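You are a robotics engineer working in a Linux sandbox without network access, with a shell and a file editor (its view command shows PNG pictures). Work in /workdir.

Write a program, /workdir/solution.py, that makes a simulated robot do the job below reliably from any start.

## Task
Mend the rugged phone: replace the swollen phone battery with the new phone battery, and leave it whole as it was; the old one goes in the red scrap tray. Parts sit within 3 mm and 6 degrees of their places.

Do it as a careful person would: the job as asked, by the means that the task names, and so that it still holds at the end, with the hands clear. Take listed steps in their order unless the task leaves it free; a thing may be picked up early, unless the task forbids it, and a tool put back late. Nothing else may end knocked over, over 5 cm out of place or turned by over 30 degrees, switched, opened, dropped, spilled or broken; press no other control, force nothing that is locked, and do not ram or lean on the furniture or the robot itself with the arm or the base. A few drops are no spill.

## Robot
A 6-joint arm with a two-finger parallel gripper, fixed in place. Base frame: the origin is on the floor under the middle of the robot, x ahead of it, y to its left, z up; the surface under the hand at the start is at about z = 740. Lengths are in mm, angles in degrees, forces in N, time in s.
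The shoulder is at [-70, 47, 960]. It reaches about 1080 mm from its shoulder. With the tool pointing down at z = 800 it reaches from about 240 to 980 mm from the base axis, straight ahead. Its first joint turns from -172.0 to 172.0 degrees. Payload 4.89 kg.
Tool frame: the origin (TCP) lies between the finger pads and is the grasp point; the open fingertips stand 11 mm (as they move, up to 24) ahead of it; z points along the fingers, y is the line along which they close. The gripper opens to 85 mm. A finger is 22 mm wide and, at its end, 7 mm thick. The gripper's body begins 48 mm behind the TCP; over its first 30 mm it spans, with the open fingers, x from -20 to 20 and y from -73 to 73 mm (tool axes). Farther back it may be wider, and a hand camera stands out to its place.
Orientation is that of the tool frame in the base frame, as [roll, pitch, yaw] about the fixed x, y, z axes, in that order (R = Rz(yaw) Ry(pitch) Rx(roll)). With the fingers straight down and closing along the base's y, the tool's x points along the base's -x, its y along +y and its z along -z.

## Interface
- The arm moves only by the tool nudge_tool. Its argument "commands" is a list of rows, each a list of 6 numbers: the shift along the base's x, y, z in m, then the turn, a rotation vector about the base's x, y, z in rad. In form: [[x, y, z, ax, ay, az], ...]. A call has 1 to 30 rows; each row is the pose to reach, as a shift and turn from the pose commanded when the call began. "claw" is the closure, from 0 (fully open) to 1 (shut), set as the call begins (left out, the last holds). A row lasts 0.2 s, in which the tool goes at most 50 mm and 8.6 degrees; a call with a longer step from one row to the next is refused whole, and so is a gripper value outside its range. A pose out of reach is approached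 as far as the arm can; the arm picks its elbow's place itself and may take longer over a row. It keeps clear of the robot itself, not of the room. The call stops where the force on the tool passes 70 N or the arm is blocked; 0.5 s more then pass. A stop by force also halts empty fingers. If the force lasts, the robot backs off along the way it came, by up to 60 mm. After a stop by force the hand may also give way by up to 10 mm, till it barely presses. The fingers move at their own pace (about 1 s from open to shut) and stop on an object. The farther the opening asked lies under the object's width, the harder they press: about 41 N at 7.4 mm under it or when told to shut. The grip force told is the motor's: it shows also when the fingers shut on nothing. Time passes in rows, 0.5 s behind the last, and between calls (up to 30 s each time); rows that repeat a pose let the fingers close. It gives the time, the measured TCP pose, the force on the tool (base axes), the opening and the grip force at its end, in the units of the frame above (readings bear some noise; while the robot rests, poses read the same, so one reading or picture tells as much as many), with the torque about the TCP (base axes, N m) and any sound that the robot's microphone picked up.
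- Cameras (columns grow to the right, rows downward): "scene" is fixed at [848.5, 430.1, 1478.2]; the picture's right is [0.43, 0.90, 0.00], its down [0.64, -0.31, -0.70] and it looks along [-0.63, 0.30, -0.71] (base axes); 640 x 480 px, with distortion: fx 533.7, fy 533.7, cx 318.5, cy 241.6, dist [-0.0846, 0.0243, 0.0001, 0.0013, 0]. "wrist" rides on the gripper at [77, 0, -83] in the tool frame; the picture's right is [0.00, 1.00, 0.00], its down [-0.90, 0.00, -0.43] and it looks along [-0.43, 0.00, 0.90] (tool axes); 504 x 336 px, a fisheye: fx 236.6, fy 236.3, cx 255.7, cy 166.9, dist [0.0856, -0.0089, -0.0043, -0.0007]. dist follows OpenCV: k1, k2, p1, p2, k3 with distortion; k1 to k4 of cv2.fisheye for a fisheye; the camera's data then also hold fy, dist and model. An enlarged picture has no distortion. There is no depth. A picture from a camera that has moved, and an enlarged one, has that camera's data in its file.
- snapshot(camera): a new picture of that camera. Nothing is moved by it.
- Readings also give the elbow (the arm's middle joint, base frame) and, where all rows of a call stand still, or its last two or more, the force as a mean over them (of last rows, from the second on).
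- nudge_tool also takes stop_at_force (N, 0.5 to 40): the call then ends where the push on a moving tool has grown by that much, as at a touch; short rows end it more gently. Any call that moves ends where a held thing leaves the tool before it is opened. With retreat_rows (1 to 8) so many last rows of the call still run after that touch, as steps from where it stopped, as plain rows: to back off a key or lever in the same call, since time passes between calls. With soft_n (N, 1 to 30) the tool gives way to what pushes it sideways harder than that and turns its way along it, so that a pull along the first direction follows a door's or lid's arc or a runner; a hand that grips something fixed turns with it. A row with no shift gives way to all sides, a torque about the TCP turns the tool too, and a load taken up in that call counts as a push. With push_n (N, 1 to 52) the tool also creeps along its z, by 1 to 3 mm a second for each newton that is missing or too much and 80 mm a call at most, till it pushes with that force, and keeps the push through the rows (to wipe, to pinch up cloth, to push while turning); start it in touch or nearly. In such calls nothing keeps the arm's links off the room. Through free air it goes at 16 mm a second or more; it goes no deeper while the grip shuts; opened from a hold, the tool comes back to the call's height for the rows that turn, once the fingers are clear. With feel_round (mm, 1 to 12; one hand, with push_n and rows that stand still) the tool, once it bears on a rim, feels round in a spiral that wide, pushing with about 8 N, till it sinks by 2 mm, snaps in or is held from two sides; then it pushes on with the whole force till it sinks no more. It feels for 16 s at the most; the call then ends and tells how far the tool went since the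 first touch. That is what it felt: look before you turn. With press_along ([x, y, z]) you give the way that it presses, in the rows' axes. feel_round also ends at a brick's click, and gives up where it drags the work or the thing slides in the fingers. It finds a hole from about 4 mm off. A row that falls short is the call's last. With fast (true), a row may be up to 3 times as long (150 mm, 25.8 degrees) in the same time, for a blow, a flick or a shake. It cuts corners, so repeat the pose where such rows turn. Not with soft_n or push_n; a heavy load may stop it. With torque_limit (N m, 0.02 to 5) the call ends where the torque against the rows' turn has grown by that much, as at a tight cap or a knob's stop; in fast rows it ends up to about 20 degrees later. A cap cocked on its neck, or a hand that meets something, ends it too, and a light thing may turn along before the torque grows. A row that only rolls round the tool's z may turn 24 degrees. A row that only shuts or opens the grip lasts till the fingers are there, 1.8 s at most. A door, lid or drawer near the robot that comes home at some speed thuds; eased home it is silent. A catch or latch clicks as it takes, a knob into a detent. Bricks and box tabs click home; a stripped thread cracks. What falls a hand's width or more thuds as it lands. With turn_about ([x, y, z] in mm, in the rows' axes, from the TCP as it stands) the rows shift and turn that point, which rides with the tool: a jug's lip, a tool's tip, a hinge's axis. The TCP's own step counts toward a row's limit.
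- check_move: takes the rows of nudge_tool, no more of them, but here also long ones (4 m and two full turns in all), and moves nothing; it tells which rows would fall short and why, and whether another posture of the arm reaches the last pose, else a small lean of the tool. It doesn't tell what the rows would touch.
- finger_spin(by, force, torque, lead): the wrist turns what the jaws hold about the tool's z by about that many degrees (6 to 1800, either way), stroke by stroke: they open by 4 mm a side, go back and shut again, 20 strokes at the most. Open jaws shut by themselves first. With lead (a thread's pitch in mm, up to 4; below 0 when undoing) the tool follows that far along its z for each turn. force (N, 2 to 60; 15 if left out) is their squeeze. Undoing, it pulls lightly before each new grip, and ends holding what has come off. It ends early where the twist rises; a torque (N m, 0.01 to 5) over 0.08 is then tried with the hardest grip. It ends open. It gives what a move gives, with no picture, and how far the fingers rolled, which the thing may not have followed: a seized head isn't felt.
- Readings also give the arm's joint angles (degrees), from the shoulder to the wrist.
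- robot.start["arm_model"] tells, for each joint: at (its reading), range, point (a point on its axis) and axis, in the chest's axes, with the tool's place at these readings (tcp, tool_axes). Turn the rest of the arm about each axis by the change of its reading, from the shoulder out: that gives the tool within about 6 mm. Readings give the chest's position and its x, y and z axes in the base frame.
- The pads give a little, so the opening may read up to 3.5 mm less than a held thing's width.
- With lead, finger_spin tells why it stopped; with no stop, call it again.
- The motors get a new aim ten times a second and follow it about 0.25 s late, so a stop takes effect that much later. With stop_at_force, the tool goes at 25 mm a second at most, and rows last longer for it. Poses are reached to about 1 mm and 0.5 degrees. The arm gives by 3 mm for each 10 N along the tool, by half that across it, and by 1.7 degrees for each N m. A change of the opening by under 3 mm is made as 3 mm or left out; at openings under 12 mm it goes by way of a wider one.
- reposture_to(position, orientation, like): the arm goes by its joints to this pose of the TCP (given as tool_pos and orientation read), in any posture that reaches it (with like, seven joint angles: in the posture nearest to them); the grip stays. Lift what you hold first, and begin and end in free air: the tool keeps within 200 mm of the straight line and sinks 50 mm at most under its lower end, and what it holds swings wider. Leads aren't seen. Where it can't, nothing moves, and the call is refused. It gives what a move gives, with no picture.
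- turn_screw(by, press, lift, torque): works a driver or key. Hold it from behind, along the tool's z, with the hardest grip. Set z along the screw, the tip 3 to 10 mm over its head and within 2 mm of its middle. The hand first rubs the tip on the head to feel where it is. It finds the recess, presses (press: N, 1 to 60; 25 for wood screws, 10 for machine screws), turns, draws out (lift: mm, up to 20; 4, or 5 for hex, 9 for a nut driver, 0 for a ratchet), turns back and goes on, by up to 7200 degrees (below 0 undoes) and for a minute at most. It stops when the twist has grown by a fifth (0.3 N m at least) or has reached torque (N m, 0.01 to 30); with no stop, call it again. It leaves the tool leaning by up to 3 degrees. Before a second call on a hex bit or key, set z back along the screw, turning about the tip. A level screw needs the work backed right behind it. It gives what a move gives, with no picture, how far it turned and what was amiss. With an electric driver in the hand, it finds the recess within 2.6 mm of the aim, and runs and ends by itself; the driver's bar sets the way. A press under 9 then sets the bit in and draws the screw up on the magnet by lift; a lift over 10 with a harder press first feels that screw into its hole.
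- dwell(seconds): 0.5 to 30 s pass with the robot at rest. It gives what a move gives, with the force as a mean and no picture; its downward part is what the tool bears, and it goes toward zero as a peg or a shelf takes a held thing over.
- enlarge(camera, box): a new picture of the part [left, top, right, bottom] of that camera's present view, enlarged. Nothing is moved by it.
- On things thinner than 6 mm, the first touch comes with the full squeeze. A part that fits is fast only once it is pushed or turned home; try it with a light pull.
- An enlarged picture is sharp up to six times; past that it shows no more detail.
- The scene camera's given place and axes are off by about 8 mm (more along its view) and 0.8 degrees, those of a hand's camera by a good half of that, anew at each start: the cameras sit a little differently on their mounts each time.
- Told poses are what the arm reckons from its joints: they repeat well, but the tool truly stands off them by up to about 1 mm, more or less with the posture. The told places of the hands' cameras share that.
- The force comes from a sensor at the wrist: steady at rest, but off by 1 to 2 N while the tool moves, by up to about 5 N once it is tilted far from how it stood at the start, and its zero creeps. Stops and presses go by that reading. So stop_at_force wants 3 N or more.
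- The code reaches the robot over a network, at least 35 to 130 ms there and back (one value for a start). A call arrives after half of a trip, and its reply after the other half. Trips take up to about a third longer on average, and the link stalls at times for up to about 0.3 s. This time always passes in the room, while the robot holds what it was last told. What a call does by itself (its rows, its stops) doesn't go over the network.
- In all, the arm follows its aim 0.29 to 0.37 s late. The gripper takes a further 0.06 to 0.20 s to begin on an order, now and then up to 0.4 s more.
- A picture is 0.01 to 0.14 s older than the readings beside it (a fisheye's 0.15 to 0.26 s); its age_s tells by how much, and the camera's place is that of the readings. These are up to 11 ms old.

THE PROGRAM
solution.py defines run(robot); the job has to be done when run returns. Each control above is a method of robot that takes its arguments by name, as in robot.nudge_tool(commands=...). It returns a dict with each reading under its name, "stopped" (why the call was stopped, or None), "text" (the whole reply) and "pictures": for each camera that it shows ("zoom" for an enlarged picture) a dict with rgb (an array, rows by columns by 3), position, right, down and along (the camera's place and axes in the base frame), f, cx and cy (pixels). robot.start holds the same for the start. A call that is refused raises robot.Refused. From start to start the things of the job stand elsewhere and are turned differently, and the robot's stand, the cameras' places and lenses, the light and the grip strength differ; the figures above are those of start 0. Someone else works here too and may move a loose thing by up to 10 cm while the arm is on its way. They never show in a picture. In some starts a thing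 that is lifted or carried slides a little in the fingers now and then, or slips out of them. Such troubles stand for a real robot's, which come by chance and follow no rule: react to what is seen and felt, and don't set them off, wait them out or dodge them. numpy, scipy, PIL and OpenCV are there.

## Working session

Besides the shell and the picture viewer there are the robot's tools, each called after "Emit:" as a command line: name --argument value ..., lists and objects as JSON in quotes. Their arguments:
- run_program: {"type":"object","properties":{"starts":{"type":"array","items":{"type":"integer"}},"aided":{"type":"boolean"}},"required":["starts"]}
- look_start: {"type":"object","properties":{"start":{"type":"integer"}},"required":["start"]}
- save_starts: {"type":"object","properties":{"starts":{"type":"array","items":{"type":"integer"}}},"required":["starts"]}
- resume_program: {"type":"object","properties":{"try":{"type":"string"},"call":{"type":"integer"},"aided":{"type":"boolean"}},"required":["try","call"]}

Start 0 reads:
t: 0.0
tool_pos: [83.4, 459.9, 1013.9]
orientation: [180.0, 0.0, -179.9]
wrist_force: [0.0, 0.0, 0.0]
wrist_torque: [0.0, 0.0, 0.0]
opening: 85.2
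grip_force: 0.1
joint angles: [70.1, -4.0, 0.0, 113.1, 109.0, 90.0, 70.1]
elbow: [43.0, -26.0, 1384.0]
chest position: [-0.1, -0.0, 960.1]
chest axes: [[1.0, 0.0, 0.0], [0.0, 1.0, 0.0], [0.0, 0.0, 1.0]]
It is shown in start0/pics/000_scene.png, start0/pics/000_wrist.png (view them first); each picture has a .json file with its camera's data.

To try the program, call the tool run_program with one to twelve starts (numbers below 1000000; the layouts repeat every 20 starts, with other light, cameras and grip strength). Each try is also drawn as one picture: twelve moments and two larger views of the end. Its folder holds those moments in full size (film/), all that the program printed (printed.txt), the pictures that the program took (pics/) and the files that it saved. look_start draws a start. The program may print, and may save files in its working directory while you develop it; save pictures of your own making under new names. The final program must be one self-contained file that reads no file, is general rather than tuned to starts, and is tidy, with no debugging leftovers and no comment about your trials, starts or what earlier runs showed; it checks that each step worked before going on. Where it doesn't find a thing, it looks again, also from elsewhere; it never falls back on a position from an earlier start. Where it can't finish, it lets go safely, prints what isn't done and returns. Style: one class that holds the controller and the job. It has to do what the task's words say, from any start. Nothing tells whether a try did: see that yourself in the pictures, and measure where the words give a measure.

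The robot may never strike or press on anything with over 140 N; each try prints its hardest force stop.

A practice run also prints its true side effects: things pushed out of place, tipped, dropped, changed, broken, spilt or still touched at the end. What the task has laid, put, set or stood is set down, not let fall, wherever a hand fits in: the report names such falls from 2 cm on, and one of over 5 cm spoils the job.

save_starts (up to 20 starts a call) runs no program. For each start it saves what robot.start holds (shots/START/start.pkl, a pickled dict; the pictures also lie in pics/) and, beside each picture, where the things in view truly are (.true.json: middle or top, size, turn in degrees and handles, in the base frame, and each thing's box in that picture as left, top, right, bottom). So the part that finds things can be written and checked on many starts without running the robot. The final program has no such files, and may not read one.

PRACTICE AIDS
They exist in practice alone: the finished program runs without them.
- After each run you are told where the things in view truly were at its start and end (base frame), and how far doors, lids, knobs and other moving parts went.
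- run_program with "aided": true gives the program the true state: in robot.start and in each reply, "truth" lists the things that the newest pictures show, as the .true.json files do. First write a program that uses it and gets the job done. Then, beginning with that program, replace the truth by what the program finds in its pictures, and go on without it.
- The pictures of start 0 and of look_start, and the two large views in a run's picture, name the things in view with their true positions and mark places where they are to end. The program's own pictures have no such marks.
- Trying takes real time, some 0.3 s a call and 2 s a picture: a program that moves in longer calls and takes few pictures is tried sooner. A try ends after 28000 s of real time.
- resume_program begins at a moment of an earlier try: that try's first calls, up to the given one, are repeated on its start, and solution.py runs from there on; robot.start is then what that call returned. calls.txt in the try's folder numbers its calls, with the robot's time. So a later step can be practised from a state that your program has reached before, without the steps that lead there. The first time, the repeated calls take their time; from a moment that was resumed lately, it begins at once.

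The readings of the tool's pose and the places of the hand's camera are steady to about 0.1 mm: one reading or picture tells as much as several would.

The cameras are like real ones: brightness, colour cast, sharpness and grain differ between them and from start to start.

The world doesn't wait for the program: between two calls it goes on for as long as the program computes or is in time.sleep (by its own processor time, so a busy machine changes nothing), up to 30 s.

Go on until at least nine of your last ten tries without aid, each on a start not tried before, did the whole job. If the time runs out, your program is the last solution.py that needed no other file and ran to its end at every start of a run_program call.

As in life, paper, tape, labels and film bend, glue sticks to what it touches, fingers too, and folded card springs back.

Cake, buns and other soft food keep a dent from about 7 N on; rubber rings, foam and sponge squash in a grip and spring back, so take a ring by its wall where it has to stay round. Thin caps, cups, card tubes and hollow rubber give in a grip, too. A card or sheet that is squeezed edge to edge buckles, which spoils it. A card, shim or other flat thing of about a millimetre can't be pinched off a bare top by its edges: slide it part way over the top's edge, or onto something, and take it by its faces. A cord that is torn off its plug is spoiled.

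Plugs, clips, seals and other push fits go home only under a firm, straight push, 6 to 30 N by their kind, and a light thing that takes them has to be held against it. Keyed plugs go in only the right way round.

```bash
cd /workdir; ls -laR . | head -50; cat start0/pics/*.json; nproc; free -g; python3 -c "import cv2, numpy, scipy; print(cv2.__version__, numpy.__version__, scipy.__version__)"
```

```text
.:
total 16
drwxr-xr-x  4 agent agent 4096 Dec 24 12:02 .
drwxr-xr-x 22 root  root  4096 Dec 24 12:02 ..
drwxr-xr-x  2 agent agent 4096 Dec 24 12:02 pics
drwxr-xr-x  3 agent agent 4096 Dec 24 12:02 start0

./pics:
total 8
drwxr-xr-x 2 agent agent 4096 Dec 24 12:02 .
drwxr-xr-x 4 agent agent 4096 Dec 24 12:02 ..

./start0:
total 12
drwxr-xr-x 3 agent agent 4096 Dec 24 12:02 .
drwxr-xr-x 4 agent agent 4096 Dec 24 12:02 ..
drwxr-xr-x 2 agent agent 4096 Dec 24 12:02 pics

./start0/pics:
total 600
drwxr-xr-x 2 agent agent   4096 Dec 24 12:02 .
drwxr-xr-x 3 agent agent   4096 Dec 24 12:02 ..
-rw-r--r-- 1 agent agent    272 Jan  1  1970 000_scene.json
-rw-r--r-- 1 agent agent 366553 Jan  1  1970 000_scene.png
-rw-r--r-- 1 agent agent    269 Jan  1  1970 000_wrist.json
-rw-r--r-- 1 agent agent 225850 Jan  1  1970 000_wrist.png
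{"position": [848.5, 430.1, 1478.2], "right": [0.4322, 0.9018, 0.0], "down": [0.6443, -0.3088, -0.6997], "along": [-0.631, 0.3024, -0.7145], "f": 533.7, "cx": 318.5, "cy": 241.6, "fy": 533.7, "dist": [-0.0846, 0.0243, 0.0001, 0.0013, 0], "model": "radial", "age_s": 0.025}{"position": [6.4, 459.0, 1097.0], "right": [-0.0006, 1.0, 0.0007], "down": [0.9034, 0.0002, 0.4288], "along": [0.4288, 0.0009, -0.9034], "f": 236.6, "cx": 255.7, "cy": 166.9, "fy": 236.3, "dist": [0.0856, -0.0089, -0.0043, -0.0007], "model": "fisheye", "age_s": 0.173}2
               total        used        free      shared  buff/cache   available
Mem:               3           0           3           0           0           3
Swap:              0           0           0
4.12.0 2.3.5 1.16.1
```

View /workdir/start0/pics/000_scene.png

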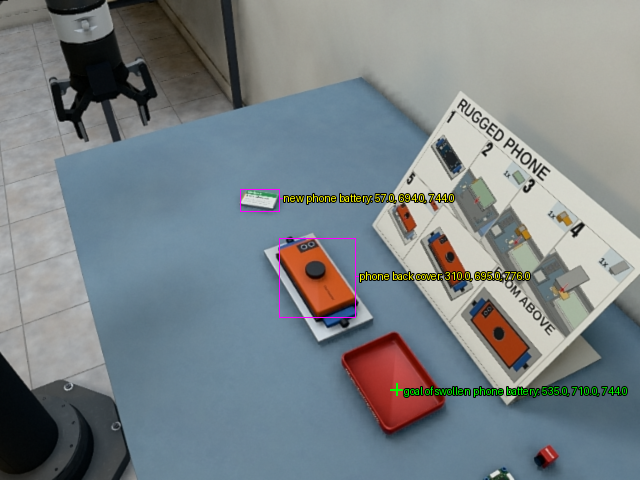

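View /workdir/start0/pics/000_wrist.png

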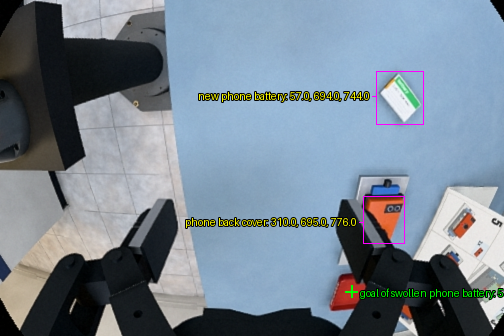

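Emit:
save_starts --starts '[0,1,2,3,4,5,6,7,8,9,10,11,12,13,14,15,16,17,18,19]'

```text
shots/0: start.pkl, pics/000_scene.true.json, pics/000_wrist.true.json
shots/1: start.pkl, pics/000_scene.true.json, pics/000_wrist.true.json
shots/2: start.pkl, pics/000_scene.true.json, pics/000_wrist.true.json
shots/3: start.pkl, pics/000_scene.true.json, pics/000_wrist.true.json
shots/4: start.pkl, pics/000_scene.true.json, pics/000_wrist.true.json
shots/5: start.pkl, pics/000_scene.true.json, pics/000_wrist.true.json
shots/6: start.pkl, pics/000_scene.true.json, pics/000_wrist.true.json
shots/7: start.pkl, pics/000_scene.true.json, pics/000_wrist.true.json
shots/8: start.pkl, pics/000_scene.true.json, pics/000_wrist.true.json
shots/9: start.pkl, pics/000_scene.true.json, pics/000_wrist.true.json
shots/10: start.pkl, pics/000_scene.true.json, pics/000_wrist.true.json
shots/11: start.pkl, pics/000_scene.true.json, pics/000_wrist.true.json
shots/12: start.pkl, pics/000_scene.true.json, pics/000_wrist.true.json
shots/13: start.pkl, pics/000_scene.true.json, pics/000_wrist.true.json
shots/14: start.pkl, pics/000_scene.true.json, pics/000_wrist.true.json
shots/15: start.pkl, pics/000_scene.true.json, pics/000_wrist.true.json
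shots/16: start.pkl, pics/000_scene.true.json, pics/000_wrist.true.json
shots/17: start.pkl, pics/000_scene.true.json, pics/000_wrist.true.json
shots/18: start.pkl, pics/000_scene.true.json, pics/000_wrist.true.json
shots/19: start.pkl, pics/000_scene.true.json, pics/000_wrist.true.json
```

```bash
cd /workdir; cat > solution.py <<'E'
import numpy as np
def run(robot):
    s = robot.start
    for k,v in s.items():
        if k!='pictures': print(k, v)
    for box in ([370,85,640,410],[410,85,560,210],[490,160,640,340],[370,170,500,310],[450,260,580,400],[250,220,390,350],[225,175,295,225],[440,420,600,480]):
        r = robot.enlarge(camera='scene', box=box)
        print(r['text'])
        print({k:(v if k!='rgb' else v.shape) for k,v in r['pictures']['zoom'].items()})
E
```

```text
(no output)
```

Emit:
run_program --starts '[0]' --aided true

```text
start 0: the program ran to its end; ended at 1 s after 8 calls; force stops 0; side effects: none; picture: runs/002_start0/film.png
truly, at the start (base frame, mm): new phone battery middle [57.0, 694.0, 744.0], turned 50.0 degrees; phone back cover middle [310.0, 695.0, 776.0], turned 0.0 degrees; red scrap tray top [535.0, 710.0, 744.0], turned 0.0 degrees
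truly, at the end (base frame, mm): new phone battery middle [57.0, 694.0, 744.0], turned 50.0 degrees; phone back cover middle [310.0, 695.0, 776.0], turned 0.0 degrees; red scrap tray top [535.0, 710.0, 744.0], turned 0.0 degrees
3.8], 'tool_axes': [[-1.0, -0.0017, 0.0008], [-0.0017, 1.0, -0.0006], [-0.0008, -0.0006, -1.0]]}
1.43 times; it has an f, cx and cy of its own
{'position': array([ 848.5,  430.1, 1478.2]), 'right': array([0.4322, 0.9018, 0.    ]), 'down': array([ 0.6443, -0.3088, -0.6997]), 'along': array([-0.631 ,  0.3024, -0.7145]), 'f': 761.7, 'cx': 159.2, 'cy': 231.1, 'age_s': 0.028, 'rgb': (480, 640, 3)}
3.74 times; it has an f, cx and cy of its own
{'position': array([ 848.5,  430.1, 1478.2]), 'right': array([0.4322, 0.9018, 0.    ]), 'down': array([ 0.6443, -0.3088, -0.6997]), 'along': array([-0.631 ,  0.3024, -0.7145]), 'f': 1993.5, 'cx': -312.3, 'cy': 598.1, 'age_s': 0.038, 'rgb': (480, 640, 3)}
2.59 times; it has an f, cx and cy of its own
{'position': array([ 848.5,  430.1, 1478.2]), 'right': array([0.4322, 0.9018, 0.    ]), 'down': array([ 0.6443, -0.3088, -0.6997]), 'along': array([-0.631 ,  0.3024, -0.7145]), 'f': 1381.5, 'cx': -232.0, 'cy': 217.4, 'age_s': 0.025, 'rgb': (480, 640, 3)}
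3.39 times; it has an f, cx and cy of its own
{'position': array([ 848.5,  430.1, 1478.2]), 'right': array([0.4322, 0.9018, 0.    ]), 'down': array([ 0.6443, -0.3088, -0.6997]), 'along': array([-0.631 ,  0.3024, -0.7145]), 'f': 1811.8, 'cx': -78.7, 'cy': 245.5, 'age_s': 0.035, 'rgb': (480, 640, 3)}
3.33 times; it has an f, cx and cy of its own
{'position': array([ 848.5,  430.1, 1478.2]), 'right': array([0.4322, 0.9018, 0.    ]), 'down': array([ 0.6443, -0.3088, -0.6997]), 'along': array([-0.631 ,  0.3024, -0.7145]), 'f': 1779.0, 'cx': -346.7, 'cy': -61.5, 'age_s': 0.022, 'rgb': (480, 640, 3)}
3.68 times; it has an f, cx and cy of its own
{'position': array([ 848.5,  430.1, 1478.2]), 'right': array([0.4322, 0.9018, 0.    ]), 'down': array([ 0.6443, -0.3088, -0.6997]), 'along': array([-0.631 ,  0.3024, -0.7145]), 'f': 1961.4, 'cx': 314.5, 'cy': 79.4, 'age_s': 0.042, 'rgb': (480, 640, 3)}
9.08 times; it has an f, cx and cy of its own
{'position': array([ 848.5,  430.1, 1478.2]), 'right': array([0.4322, 0.9018, 0.    ]), 'down': array([ 0.6443, -0.3088, -0.6997]), 'along': array([-0.631 ,  0.3024, -0.7145]), 'f': 4846.1, 'cx': 853.3, 'cy': 618.8, 'age_s': 0.029, 'rgb': (480, 640, 3)}
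3.80 times; it has an f, cx and cy of its own
{'position': array([ 848.5,  430.1, 1478.2]), 'right': array([0.4322, 0.9018, 0.    ]), 'down': array([ 0.6443, -0.3088, -0.6997]), 'along': array([-0.631 ,  0.3024, -0.7145]), 'f': 2026.1, 'cx': -466.8, 'cy': -479.1, 'age_s': 0.026, 'rgb': (480, 640, 3)}
```

```bash
cd /workdir; ls -R runs/002_start0; head -c 5000 runs/002_start0/printed.txt; cat shots/0/pics/*.true.json; ls shots/0/pics pics | head -30
```

```text
runs/002_start0:
calls.txt
film
film.png
pics
printed.txt
solution.py

runs/002_start0/film:
00_0s.png
01_0s.png
02_0s.png
03_0s.png
04_0s.png
05_0s.png
06_1s.png
07_1s.png
08_1s.png
09_1s.png
10_1s.png
11_1s.png

runs/002_start0/pics:
000_scene.json
000_scene.png
000_wrist.json
000_wrist.png
001_zoom.json
001_zoom.png
002_zoom.json
002_zoom.png
003_zoom.json
003_zoom.png
004_zoom.json
004_zoom.png
005_zoom.json
005_zoom.png
006_zoom.json
006_zoom.png
007_zoom.json
007_zoom.png
008_zoom.json
008_zoom.png
stopped None
text t: 0.0
tool_pos: [83.4, 459.9, 1013.9]
orientation: [180.0, 0.0, -179.9]
wrist_force: [0.0, 0.0, 0.0]
wrist_torque: [0.0, 0.0, 0.0]
opening: 85.2
grip_force: 0.1
joint angles: [70.1, -4.0, 0.0, 113.1, 109.0, 90.0, 70.1]
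elbow: [43.0, -26.0, 1384.0]
chest position: [-0.1, -0.0, 960.1]
chest axes: [[1.0, 0.0, 0.0], [0.0, 1.0, 0.0], [0.0, 0.0, 1.0]]
t 0.0
tool_pos [83.4, 459.9, 1013.9]
orientation [180.0, 0.0, -179.9]
wrist_force [0.0, 0.0, 0.0]
wrist_torque [0.0, 0.0, 0.0]
opening 85.2
grip_force 0.1
joint angles [70.1, -4.0, 0.0, 113.1, 109.0, 90.0, 70.1]
elbow [43.0, -26.0, 1384.0]
chest position [-0.1, -0.0, 960.1]
chest axes [[1.0, 0.0, 0.0], [0.0, 1.0, 0.0], [0.0, 0.0, 1.0]]
truth [{'name': 'new phone battery', 'centre': [57.0, 694.0, 744.0], 'size': [72.0, 46.0, 9.0], 'yaw': 50.0, 'tilt': 0, 'foot_top_z': [740.0, 749.0]}, {'name': 'phone back cover', 'centre': [310.0, 695.0, 776.0], 'size': [156.0, 72.0, 27.0], 'yaw': 0.0, 'tilt': 0, 'foot_top_z': [762.0, 789.0]}, {'name': 'red scrap tray', 'top': [535.0, 710.0, 744.0], 'size': [130.0, 94.0], 'yaw': 0.0}]
arm_model {'at': [70.15, -4.03, 0.0, 113.09, 109.01, 89.97, 70.05], 'range': [[-170.0, 170.0], [-95.0, 112.0], [0.0, 0.0], [2.0, 164.0], [-66.0, 273.0], [-170.0, 170.0], [-175.0, 175.0]], 'point': [[60.0, 0.0, 0.0], [-69.8, 46.9, 0.0], [-69.8, 46.9, 0.0], [43.3, -25.7, 424.0], [169.1, 322.8, 295.9], [49.7, 365.9, 295.9], [83.5, 459.9, 195.9]], 'axis': [[0.0, 0.0, 1.0], [-0.9406, 0.3396, 0.0], [0.0, 0.0, 0.0], [-0.9406, 0.3396, 0.0], [0.9406, -0.3396, 0.0], [-0.3396, -0.9406, 0.0008], [-0.0008, -0.0006, -1.0]], 'slides': [False, False, False, False, False, False, False], 'tcp': [83.4, 459.8, 53.8], 'tool_axes': [[-1.0, -0.0017, 0.0008], [-0.0017, 1.0, -0.0006], [-0.0008, -0.0006, -1.0]]}
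1.43 times; it has an f, cx and cy of its own
{'position': array([ 848.5,  430.1, 1478.2]), 'right': array([0.4322, 0.9018, 0.    ]), 'down': array([ 0.6443, -0.3088, -0.6997]), 'along': array([-0.631 ,  0.3024, -0.7145]), 'f': 761.7, 'cx': 159.2, 'cy': 231.1, 'age_s': 0.028, 'rgb': (480, 640, 3)}
3.74 times; it has an f, cx and cy of its own
{'position': array([ 848.5,  430.1, 1478.2]), 'right': array([0.4322, 0.9018, 0.    ]), 'down': array([ 0.6443, -0.3088, -0.6997]), 'along': array([-0.631 ,  0.3024, -0.7145]), 'f': 1993.5, 'cx': -312.3, 'cy': 598.1, 'age_s': 0.038, 'rgb': (480, 640, 3)}
2.59 times; it has an f, cx and cy of its own
{'position': array([ 848.5,  430.1, 1478.2]), 'right': array([0.4322, 0.9018, 0.    ]), 'down': array([ 0.6443, -0.3088, -0.6997]), 'along': array([-0.631 ,  0.3024, -0.7145]), 'f': 1381.5, 'cx': -232.0, 'cy': 217.4, 'age_s': 0.025, 'rgb': (480, 640, 3)}
3.39 times; it has an f, cx and cy of its own
{'position': array([ 848.5,  430.1, 1478.2]), 'right': array([0.4322, 0.9018, 0.    ]), 'down': array([ 0.6443, -0.3088, -0.6997]), 'along': array([-0.631 ,  0.3024, -0.7145]), 'f': 1811.8, 'cx': -78.7, 'cy': 245.5, 'age_s': 0.035, 'rgb': (480, 640, 3)}
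3.33 times; it has an f, cx and cy of its own
{'position': array([ 848.5,  430.1, 1478.2]), 'right': array([0.4322, 0.9018, 0.    ]), 'down': array([ 0.6443, -0.3088, -0.6997]), 'along': array([-0.631 ,  0.3024, -0.7145]), 'f': 1779.0, 'cx': -346.7, 'cy': -61.5, 'age_s': 0.022, 'rgb': (480, 640, 3)}
3.68 times; it has an f, cx and cy of its own
{'position': array([ 848.5,  430.1, 1478.2]), 'right': array([0.4322, 0.9018, 0.    ]), 'down': array([ 0.6443, -0.3088, -0.6997]), 'along': array([-0.631 ,  0.3024, -0.7145]), 'f': 1961.4, 'cx': 314.5, 'cy': 79.4, 'age_s': 0.042, 'rgb': (480, 640, 3)}
9.08 times; it has an f, cx and cy of its own
{'position': array([ 848.5,  430.1, 1478.2]), 'right': array([0.4322, 0.9018, 0.    ]), 'down': array([ 0.6443, -0.3088, -0.6997]), 'along': array([-0.631 ,  0.3024, -0.7145]), 'f': 4846.1, 'cx': 853.3, 'cy': 618.8, 'age_s': 0.029, 'rgb': (480, 640, 3)}
3.80 times; it has an f, cx and cy of its own
{'position': array([ 848.5,  430.1, 1478.2]), 'right': array([0.4322, 0.9018, 0.    ]), 'down': array([ 0.6443, -0.3088, -0.6997]), 'along': array([-0.631 ,  0.3024, -0.7145]), 'f': 2026.1, 'cx': -466.8, 'cy': -479.1, 'age_s': 0.026, 'rgb': (480, 640, 3)}
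{"time_s": 0.0, "things": [{"name": "new phone battery", "centre": [57.0, 694.0, 744.0], "size": [72.0, 46.0, 9.0], "yaw": 50.0, "tilt": 0, "foot_top_z": [740.0, 749.0], "box": [240, 189, 279, 211]}, {"name": "phone back cover", "centre": [310.0, 695.0, 776.0], "size": [156.0, 72.0, 27.0], "yaw": 0.0, "tilt": 0, "foot_top_z": [762.0, 789.0], "box": [279, 238, 355, 317]}, {"name": "red scrap tray", "top": [535.0, 710.0, 744.0], "size": [130.0, 94.0], "yaw": 0.0}]}{"time_s": 0.0, "things": [{"name": "new phone battery", "centre": [57.0, 694.0, 744.0], "size": [72.0, 46.0, 9.0], "yaw": 50.0, "tilt": 0, "foot_top_z": [740.0, 749.0], "box": [376, 71, 423, 124]}, {"name": "phone back cover", "centre": [310.0, 695.0, 776.0], "size": [156.0, 72.0, 27.0], "yaw": 0.0, "tilt": 0, "foot_top_z": [762.0, 789.0], "box": [363, 196, 404, 243]}, {"name": "red scrap tray", "top": [535.0, 710.0, 744.0], "size": [130.0, 94.0], "yaw": 0.0}]}pics:

shots/0/pics:
000_scene.json
000_scene.png
000_scene.true.json
000_wrist.json
000_wrist.png
000_wrist.true.json
```

View /workdir/runs/002_start0/pics/001_zoom.png

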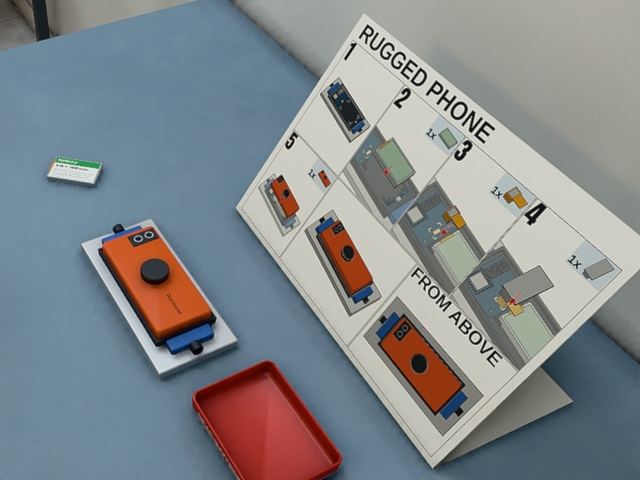

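View /workdir/runs/002_start0/pics/002_zoom.png

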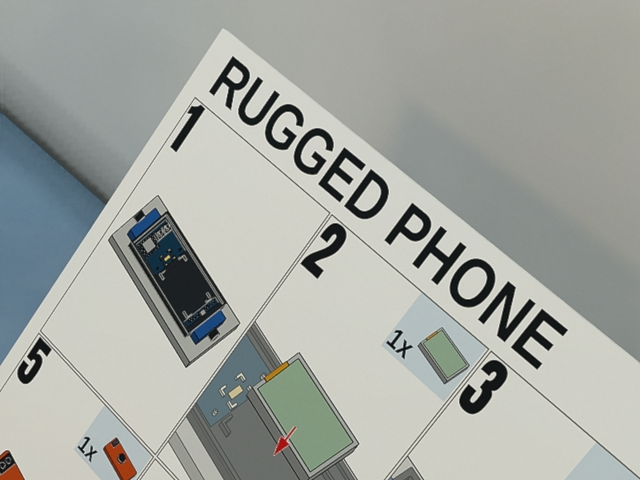

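View /workdir/runs/002_start0/pics/003_zoom.png

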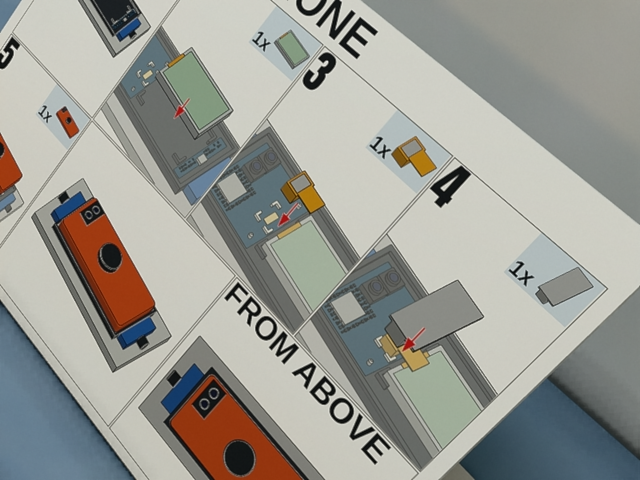

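View /workdir/runs/002_start0/pics/006_zoom.png

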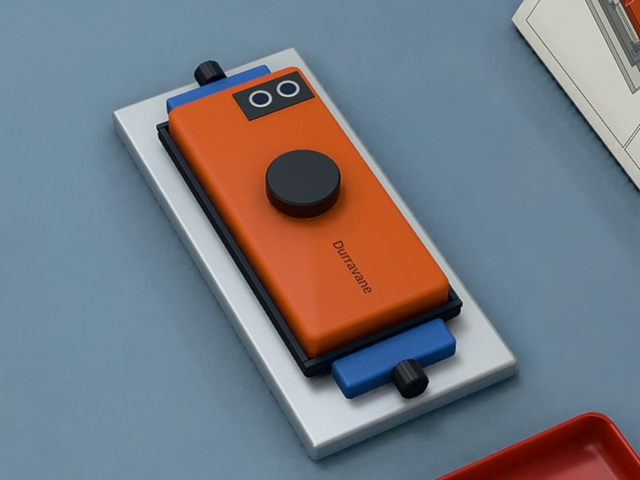

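```bash
cd /workdir; mkdir -p v; python3 - <<'E'
import pickle, numpy as np, cv2, json
ims=[];ws=[]
for s in range(20):
    d=pickle.load(open(f'shots/{s}/start.pkl','rb'))
    im=d['pictures']['scene']['rgb'][:,:,::-1].copy(); cv2.putText(im,str(s),(10,40),0,1.3,(0,255,255),3)
    ims.append(cv2.resize(im,(480,360),interpolation=cv2.INTER_AREA))
    w=d['pictures']['wrist']['rgb'][:,:,::-1].copy(); cv2.putText(w,str(s),(10,40),0,1.3,(0,255,255),3); ws.append(w)
    t=json.load(open(f'shots/{s}/pics/000_scene.true.json'))['things']
    print(s,d['tool_pos'],d['orientation'],d['joint angles'],d['chest position'],d['pictures']['scene']['position'], d['pictures']['scene']['rgb'].shape, w.shape)
    for x in t: print('    ',{k:v for k,v in x.items() if k!='box'})
for n in range(2):
    cv2.imwrite(f'v/scenes{n}.png',np.vstack([np.hstack((ims[n*10:n*10+10]+[ims[0]*0]*2)[i*4:i*4+4]) for i in range(3)]))
E
```

```text
0 [83.4, 459.9, 1013.9] [180.0, 0.0, -179.9] [70.1, -4.0, 0.0, 113.1, 109.0, 90.0, 70.1] [-0.1, -0.0, 960.1] [ 848.5  430.1 1478.2] (480, 640, 3) (336, 504, 3)
     {'name': 'new phone battery', 'centre': [57.0, 694.0, 744.0], 'size': [72.0, 46.0, 9.0], 'yaw': 50.0, 'tilt': 0, 'foot_top_z': [740.0, 749.0]}
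     {'name': 'phone back cover', 'centre': [310.0, 695.0, 776.0], 'size': [156.0, 72.0, 27.0], 'yaw': 0.0, 'tilt': 0, 'foot_top_z': [762.0, 789.0]}
     {'name': 'red scrap tray', 'top': [535.0, 710.0, 744.0], 'size': [130.0, 94.0], 'yaw': 0.0}
1 [455.9, 255.6, 1016.0] [179.8, 0.0, 179.9] [16.2, -2.7, 0.0, 111.5, 108.9, 89.8, 16.3] [0.1, 0.2, 960.0] [ 207.7  309.3 1676.2] (480, 640, 3) (336, 504, 3)
     {'name': 'new phone battery', 'centre': [132.0, 659.0, 744.0], 'size': [72.0, 46.0, 9.0], 'yaw': -83.0, 'tilt': 0, 'foot_top_z': [740.0, 749.0]}
     {'name': 'phone back cover', 'centre': [310.0, 545.0, 776.0], 'size': [156.0, 72.0, 27.0], 'yaw': 0.0, 'tilt': 0, 'foot_top_z': [762.0, 789.0]}
     {'name': 'red scrap tray', 'top': [535.0, 560.0, 744.0], 'size': [130.0, 94.0], 'yaw': 0.0}
     {'name': 'scrap tray', 'centre': [535.0, 560.0, 751.0], 'size': [140.0, 104.0, 22.0], 'yaw': 0.0, 'tilt': 0, 'foot_top_z': [740.0, 762.0]}
2 [-7.1, 449.4, 1073.6] [-180.0, 0.0, 179.9] [81.4, -7.0, 0.0, 106.8, 99.7, 90.0, 81.4] [-0.1, 0.1, 959.9] [ 362.5  313.9 1683.6] (480, 640, 3) (336, 504, 3)
     {'name': 'new phone battery', 'centre': [266.0, 631.0, 744.0], 'size': [72.0, 46.0, 9.0], 'yaw': 173.0, 'tilt': 0, 'foot_top_z': [740.0, 749.0]}
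     {'name': 'phone back cover', 'centre': [260.0, 545.0, 776.0], 'size': [156.0, 72.0, 27.0], 'yaw': 0.0, 'tilt': 0, 'foot_top_z': [762.0, 789.0]}
     {'name': 'red scrap tray', 'top': [485.0, 560.0, 744.0], 'size': [130.0, 94.0], 'yaw': 0.0}
3 [472.3, 267.2, 997.0] [-179.9, 0.1, -179.9] [17.2, 1.2, 0.0, 110.7, 111.9, 90.1, 17.1] [0.1, 0.2, 960.0] [ 336.1  303.2 1696.6] (480, 640, 3) (336, 504, 3)
     {'name': 'new phone battery', 'centre': [-6.0, 434.0, 744.0], 'size': [72.0, 46.0, 9.0], 'yaw': -150.0, 'tilt': 0, 'foot_top_z': [740.0, 749.0]}
     {'name': 'phone back cover', 'centre': [210.0, 545.0, 776.0], 'size': [156.0, 72.0, 27.0], 'yaw': 0.0, 'tilt': 0, 'foot_top_z': [762.0, 789.0]}
     {'name': 'red scrap tray', 'top': [435.0, 560.0, 744.0], 'size': [130.0, 94.0], 'yaw': 0.0}
     {'name': 'scrap tray', 'centre': [435.0, 560.0, 751.0], 'size': [140.0, 104.0, 22.0], 'yaw': 0.0, 'tilt': 0, 'foot_top_z': [740.0, 762.0]}
     {'name': 'speed controller', 'centre': [635.0, 520.0, 744.0], 'size': [42.0, 62.0, 9.0], 'yaw': 0.0, 'tilt': 0, 'foot_top_z': [740.0, 749.0]}
     {'name': 'motor arm', 'centre': [756.0, 512.0, 757.0], 'size': [126.0, 31.0, 34.0], 'yaw': -178.0, 'tilt': 0, 'foot_top_z': [740.0, 774.0]}
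4 [295.0, 372.3, 1000.9] [180.0, 0.1, -180.0] [40.0, -6.4, 0.0, 117.3, 111.0, 90.0, 40.0] [-0.0, 0.1, 960.1] [  51.7  430.5 1695.5] (480, 640, 3) (336, 504, 3)
     {'name': 'new phone battery', 'centre': [25.0, 783.0, 744.0], 'size': [72.0, 46.0, 9.0], 'yaw': -123.0, 'tilt': 0, 'foot_top_z': [740.0, 749.0]}
     {'name': 'phone back cover', 'centre': [210.0, 695.0, 776.0], 'size': [156.0, 72.0, 27.0], 'yaw': 0.0, 'tilt': 0, 'foot_top_z': [762.0, 789.0]}
     {'name': 'red scrap tray', 'top': [435.0, 710.0, 744.0], 'size': [130.0, 94.0], 'yaw': 0.0}
     {'name': 'scrap tray', 'centre': [435.0, 710.0, 751.0], 'size': [140.0, 104.0, 22.0], 'yaw': 0.0, 'tilt': 0, 'foot_top_z': [740.0, 762.0]}
5 [287.4, 444.6, 1039.3] [-180.0, 0.1, -179.9] [47.4, 0.4, 0.0, 105.0, 105.4, 90.0, 47.3] [-0.0, -0.2, 959.8] [ 371.4   50.3 2032.1] (480, 640, 3) (336, 504, 3)
     {'name': 'new phone battery', 'centre': [75.0, 488.0, 744.0], 'size': [72.0, 46.0, 9.0], 'yaw': -52.0, 'tilt': 0, 'foot_top_z': [740.0, 749.0]}
     {'name': 'phone back cover', 'centre': [360.0, 545.0, 776.0], 'size': [156.0, 72.0, 27.0], 'yaw': 0.0, 'tilt': 0, 'foot_top_z': [762.0, 789.0]}
     {'name': 'red scrap tray', 'top': [585.0, 560.0, 744.0], 'size': [130.0, 94.0], 'yaw': 0.0}
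     {'name': 'leaflet', 'centre': [275.0, 773.0, 873.0], 'size': [420.0, 193.0, 265.0], 'yaw': -13.0, 'tilt': 0, 'foot_top_z': [740.0, 1005.0]}
     {'name': 'scrap tray', 'centre': [585.0, 560.0, 751.0], 'size': [140.0, 104.0, 22.0], 'yaw': 0.0, 'tilt': 0, 'foot_top_z': [740.0, 762.0]}
6 [445.7, 394.1, 1034.9] [179.9, 0.0, 180.0] [31.5, 7.7, 0.0, 97.8, 105.5, 89.9, 31.5] [0.2, -0.0, 960.2] [ 548.3   99.4 1691.8] (480, 640, 3) (336, 504, 3)
     {'name': 'new phone battery', 'centre': [416.0, 485.0, 744.0], 'size': [72.0, 46.0, 9.0], 'yaw': -16.0, 'tilt': 0, 'foot_top_z': [740.0, 749.0]}
     {'name': 'phone back cover', 'centre': [605.0, 308.0, 776.0], 'size': [156.0, 72.0, 27.0], 'yaw': -45.0, 'tilt': 0, 'foot_top_z': [762.0, 789.0]}
     {'name': 'red scrap tray', 'top': [774.0, 159.0, 744.0], 'size': [130.0, 94.0], 'yaw': -45.0}
7 [539.7, 150.2, 1013.5] [179.8, -0.1, -180.0] [1.8, 1.9, 0.0, 107.3, 109.2, 89.8, 1.8] [0.0, -0.0, 960.0] [ 231.8 -362.  1687. ] (480, 640, 3) (336, 504, 3)
     {'name': 'new phone battery', 'centre': [591.0, 89.0, 744.0], 'size': [72.0, 46.0, 9.0], 'yaw': -72.0, 'tilt': 0, 'foot_top_z': [740.0, 749.0]}
     {'name': 'phone back cover', 'centre': [545.0, -210.0, 776.0], 'size': [156.0, 72.0, 27.0], 'yaw': -90.0, 'tilt': 0, 'foot_top_z': [762.0, 789.0]}
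     {'name': 'red scrap tray', 'top': [560.0, -435.0, 744.0], 'size': [130.0, 94.0], 'yaw': -90.0}
8 [312.2, 297.6, 1003.6] [-180.0, 0.0, 179.9] [29.7, -14.3, 0.0, 123.0, 108.7, 90.0, 29.7] [0.1, 0.0, 959.9] [ 247.3  192.3 2078.4] (480, 640, 3) (336, 504, 3)
     {'name': 'new phone battery', 'centre': [143.0, 365.0, 744.0], 'size': [72.0, 46.0, 9.0], 'yaw': 106.0, 'tilt': 0, 'foot_top_z': [740.0, 749.0]}
     {'name': 'phone back cover', 'centre': [260.0, 545.0, 776.0], 'size': [156.0, 72.0, 27.0], 'yaw': 0.0, 'tilt': 0, 'foot_top_z': [762.0, 789.0]}
     {'name': 'red scrap tray', 'top': [485.0, 560.0, 744.0], 'size': [130.0, 94.0], 'yaw': 0.0}
     {'name': 'scrap tray', 'centre': [485.0, 560.0, 751.0], 'size': [140.0, 104.0, 22.0], 'yaw': 0.0, 'tilt': 0, 'foot_top_z': [740.0, 762.0]}
9 [-216.5, 545.2, 1011.8] [-180.0, 0.0, 180.0] [104.2, 16.6, 0.0, 90.2, 106.8, 90.0, 104.2] [-0.1, -0.1, 959.9] [ 203.5  328.1 1745.7] (480, 640, 3) (336, 504, 3)
     {'name': 'new phone battery', 'centre': [-15.0, 580.0, 744.0], 'size': [72.0, 46.0, 9.0], 'yaw': 176.0, 'tilt': 0, 'foot_top_z': [740.0, 749.0]}
     {'name': 'phone back cover', 'centre': [210.0, 645.0, 776.0], 'size': [156.0, 72.0, 27.0], 'yaw': 0.0, 'tilt': 0, 'foot_top_z': [762.0, 789.0]}
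     {'name': 'red scrap tray', 'top': [435.0, 660.0, 744.0], 'size': [130.0, 94.0], 'yaw': 0.0}
10 [-144.6, 422.6, 996.3] [-180.0, 0.0, 180.0] [99.3, -1.8, 0.0, 113.8, 111.9, 90.0, 99.3] [0.0, 0.1, 960.3] [ 192.7  242.5 1702.3] (480, 640, 3) (336, 504, 3)
     {'name': 'new phone battery', 'centre': [63.0, 666.0, 744.0], 'size': [72.0, 46.0, 9.0], 'yaw': 180.0, 'tilt': 0, 'foot_top_z': [740.0, 749.0]}
     {'name': 'phone back cover', 'centre': [210.0, 545.0, 776.0], 'size': [156.0, 72.0, 27.0], 'yaw': 0.0, 'tilt': 0, 'foot_top_z': [762.0, 789.0]}
     {'name': 'red scrap tray', 'top': [435.0, 560.0, 744.0], 'size': [130.0, 94.0], 'yaw': 0.0}
11 [405.3, 317.6, 1083.5] [180.0, 0.0, -180.0] [26.0, -5.2, 0.0, 103.6, 98.5, 90.0, 26.0] [0.0, -0.1, 960.1] [ 122.1  410.  1711.6] (480, 640, 3) (336, 504, 3)
     {'name': 'new phone battery', 'centre': [75.0, 734.0, 744.0], 'size': [72.0, 46.0, 9.0], 'yaw': -165.0, 'tilt': 0, 'foot_top_z': [740.0, 749.0]}
     {'name': 'phone back cover', 'centre': [210.0, 645.0, 776.0], 'size': [156.0, 72.0, 27.0], 'yaw': 0.0, 'tilt': 0, 'foot_top_z': [762.0, 789.0]}
     {'name': 'red scrap tray', 'top': [435.0, 660.0, 744.0], 'size': [130.0, 94.0], 'yaw': 0.0}
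12 [595.1, 199.6, 1063.9] [-180.0, 0.0, 179.9] [6.9, 9.5, 0.0, 91.3, 100.8, 90.0, 7.0] [-0.1, 0.2, 960.3] [ 390.9  187.1 1690.4] (480, 640, 3) (336, 504, 3)
     {'name': 'new phone battery', 'centre': [349.0, 718.0, 744.0], 'size': [72.0, 46.0, 9.0], 'yaw': -20.0, 'tilt': 0, 'foot_top_z': [740.0, 749.0]}
     {'name': 'phone back cover', 'centre': [310.0, 595.0, 776.0], 'size': [156.0, 72.0, 27.0], 'yaw': 0.0, 'tilt': 0, 'foot_top_z': [762.0, 789.0]}
     {'name': 'red scrap tray', 'top': [535.0, 610.0, 744.0], 'size': [130.0, 94.0], 'yaw': 0.0}
13 [-70.4, 610.6, 1018.1] [179.9, 0.0, 180.0] [89.7, 18.0, 0.0, 87.4, 105.5, 90.0, 89.7] [0.1, -0.1, 960.0] [ 947.4  515.6 1472.7] (480, 640, 3) (336, 504, 3)
     {'name': 'new phone battery', 'centre': [149.0, 565.0, 744.0], 'size': [72.0, 46.0, 9.0], 'yaw': 28.0, 'tilt': 0, 'foot_top_z': [740.0, 749.0]}
     {'name': 'phone back cover', 'centre': [360.0, 595.0, 776.0], 'size': [156.0, 72.0, 27.0], 'yaw': 0.0, 'tilt': 0, 'foot_top_z': [762.0, 789.0]}
     {'name': 'red scrap tray', 'top': [585.0, 610.0, 744.0], 'size': [130.0, 94.0], 'yaw': 0.0}
14 [207.0, 581.8, 1056.9] [-179.9, -0.1, 179.9] [62.9, 13.7, 0.0, 87.2, 100.8, 90.0, 63.0] [-0.2, 0.0, 959.9] [ 493.4  298.2 1689.3] (480, 640, 3) (336, 504, 3)
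     {'name': 'new phone battery', 'centre': [200.0, 369.0, 744.0], 'size': [72.0, 46.0, 9.0], 'yaw': 27.0, 'tilt': 0, 'foot_top_z': [740.0, 749.0]}
     {'name': 'phone back cover', 'centre': [260.0, 545.0, 776.0], 'size': [156.0, 72.0, 27.0], 'yaw': 0.0, 'tilt': 0, 'foot_top_z': [762.0, 789.0]}
     {'name': 'red scrap tray', 'top': [485.0, 560.0, 744.0], 'size': [130.0, 94.0], 'yaw': 0.0}
     {'name': 'leaflet', 'centre': [320.0, 765.0, 873.0], 'size': [420.0, 193.0, 265.0], 'yaw': 12.0, 'tilt': 0, 'foot_top_z': [740.0, 1005.0]}
     {'name': 'scrap tray', 'centre': [485.0, 560.0, 751.0], 'size': [140.0, 104.0, 22.0], 'yaw': 0.0, 'tilt': 0, 'foot_top_z': [740.0, 762.0]}
15 [-12.2, 480.0, 1058.6] [-180.0, 0.0, 179.9] [82.5, -2.2, 0.0, 104.6, 102.4, 90.0, 82.6] [0.1, 0.0, 960.0] [ 322.1  470.5 1712.3] (480, 640, 3) (336, 504, 3)
     {'name': 'new phone battery', 'centre': [73.0, 646.0, 744.0], 'size': [72.0, 46.0, 9.0], 'yaw': 74.0, 'tilt': 0, 'foot_top_z': [740.0, 749.0]}
     {'name': 'phone back cover', 'centre': [310.0, 645.0, 776.0], 'size': [156.0, 72.0, 27.0], 'yaw': 0.0, 'tilt': 0, 'foot_top_z': [762.0, 789.0]}
     {'name': 'red scrap tray', 'top': [535.0, 660.0, 744.0], 'size': [130.0, 94.0], 'yaw': 0.0}
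16 [-56.9, 597.7, 1078.0] [-180.0, 0.0, 180.0] [88.4, 14.3, 0.0, 83.2, 97.6, 90.0, 88.3] [-0.0, -0.1, 959.9] [ 130.   331.8 1711.7] (480, 640, 3) (336, 504, 3)
     {'name': 'new phone battery', 'centre': [358.0, 658.0, 744.0], 'size': [72.0, 46.0, 9.0], 'yaw': 12.0, 'tilt': 0, 'foot_top_z': [740.0, 749.0]}
     {'name': 'phone back cover', 'centre': [310.0, 545.0, 776.0], 'size': [156.0, 72.0, 27.0], 'yaw': 0.0, 'tilt': 0, 'foot_top_z': [762.0, 789.0]}
     {'name': 'red scrap tray', 'top': [535.0, 560.0, 744.0], 'size': [130.0, 94.0], 'yaw': 0.0}
17 [364.8, 400.5, 985.2] [180.0, 0.0, 180.0] [37.3, 3.5, 0.0, 110.1, 113.6, 90.0, 37.3] [0.1, -0.1, 960.1] [ 502.6  448.9 1717.6] (480, 640, 3) (336, 504, 3)
     {'name': 'new phone battery', 'centre': [242.0, 540.0, 744.0], 'size': [72.0, 46.0, 9.0], 'yaw': 165.0, 'tilt': 0, 'foot_top_z': [740.0, 749.0]}
     {'name': 'phone back cover', 'centre': [360.0, 695.0, 776.0], 'size': [156.0, 72.0, 27.0], 'yaw': 0.0, 'tilt': 0, 'foot_top_z': [762.0, 789.0]}
     {'name': 'red scrap tray', 'top': [585.0, 710.0, 744.0], 'size': [130.0, 94.0], 'yaw': 0.0}
     {'name': 'scrap tray', 'centre': [585.0, 710.0, 751.0], 'size': [140.0, 104.0, 22.0], 'yaw': 0.0, 'tilt': 0, 'foot_top_z': [740.0, 762.0]}
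18 [503.4, 286.2, 1054.5] [180.0, 0.0, -179.9] [18.1, 3.8, 0.0, 99.1, 102.9, 90.0, 18.1] [-0.0, -0.1, 959.9] [ 306.1  433.7 1725.7] (480, 640, 3) (336, 504, 3)
     {'name': 'new phone battery', 'centre': [69.0, 646.0, 744.0], 'size': [72.0, 46.0, 9.0], 'yaw': -52.0, 'tilt': 0, 'foot_top_z': [740.0, 749.0]}
     {'name': 'phone back cover', 'centre': [310.0, 645.0, 776.0], 'size': [156.0, 72.0, 27.0], 'yaw': 0.0, 'tilt': 0, 'foot_top_z': [762.0, 789.0]}
     {'name': 'red scrap tray', 'top': [535.0, 660.0, 744.0], 'size': [130.0, 94.0], 'yaw': 0.0}
19 [521.4, 206.9, 1090.1] [-180.0, 0.0, 180.0] [8.8, -0.1, 0.0, 97.9, 97.8, 90.0, 8.8] [-0.1, -0.0, 960.1] [ 333.4  202.2 1725.2] (480, 640, 3) (336, 504, 3)
     {'name': 'new phone battery', 'centre': [217.0, 399.0, 744.0], 'size': [72.0, 46.0, 9.0], 'yaw': 23.0, 'tilt': 0, 'foot_top_z': [740.0, 749.0]}
     {'name': 'phone back cover', 'centre': [310.0, 545.0, 776.0], 'size': [156.0, 72.0, 27.0], 'yaw': 0.0, 'tilt': 0, 'foot_top_z': [762.0, 789.0]}
     {'name': 'red scrap tray', 'top': [535.0, 560.0, 744.0], 'size': [130.0, 94.0], 'yaw': 0.0}
```

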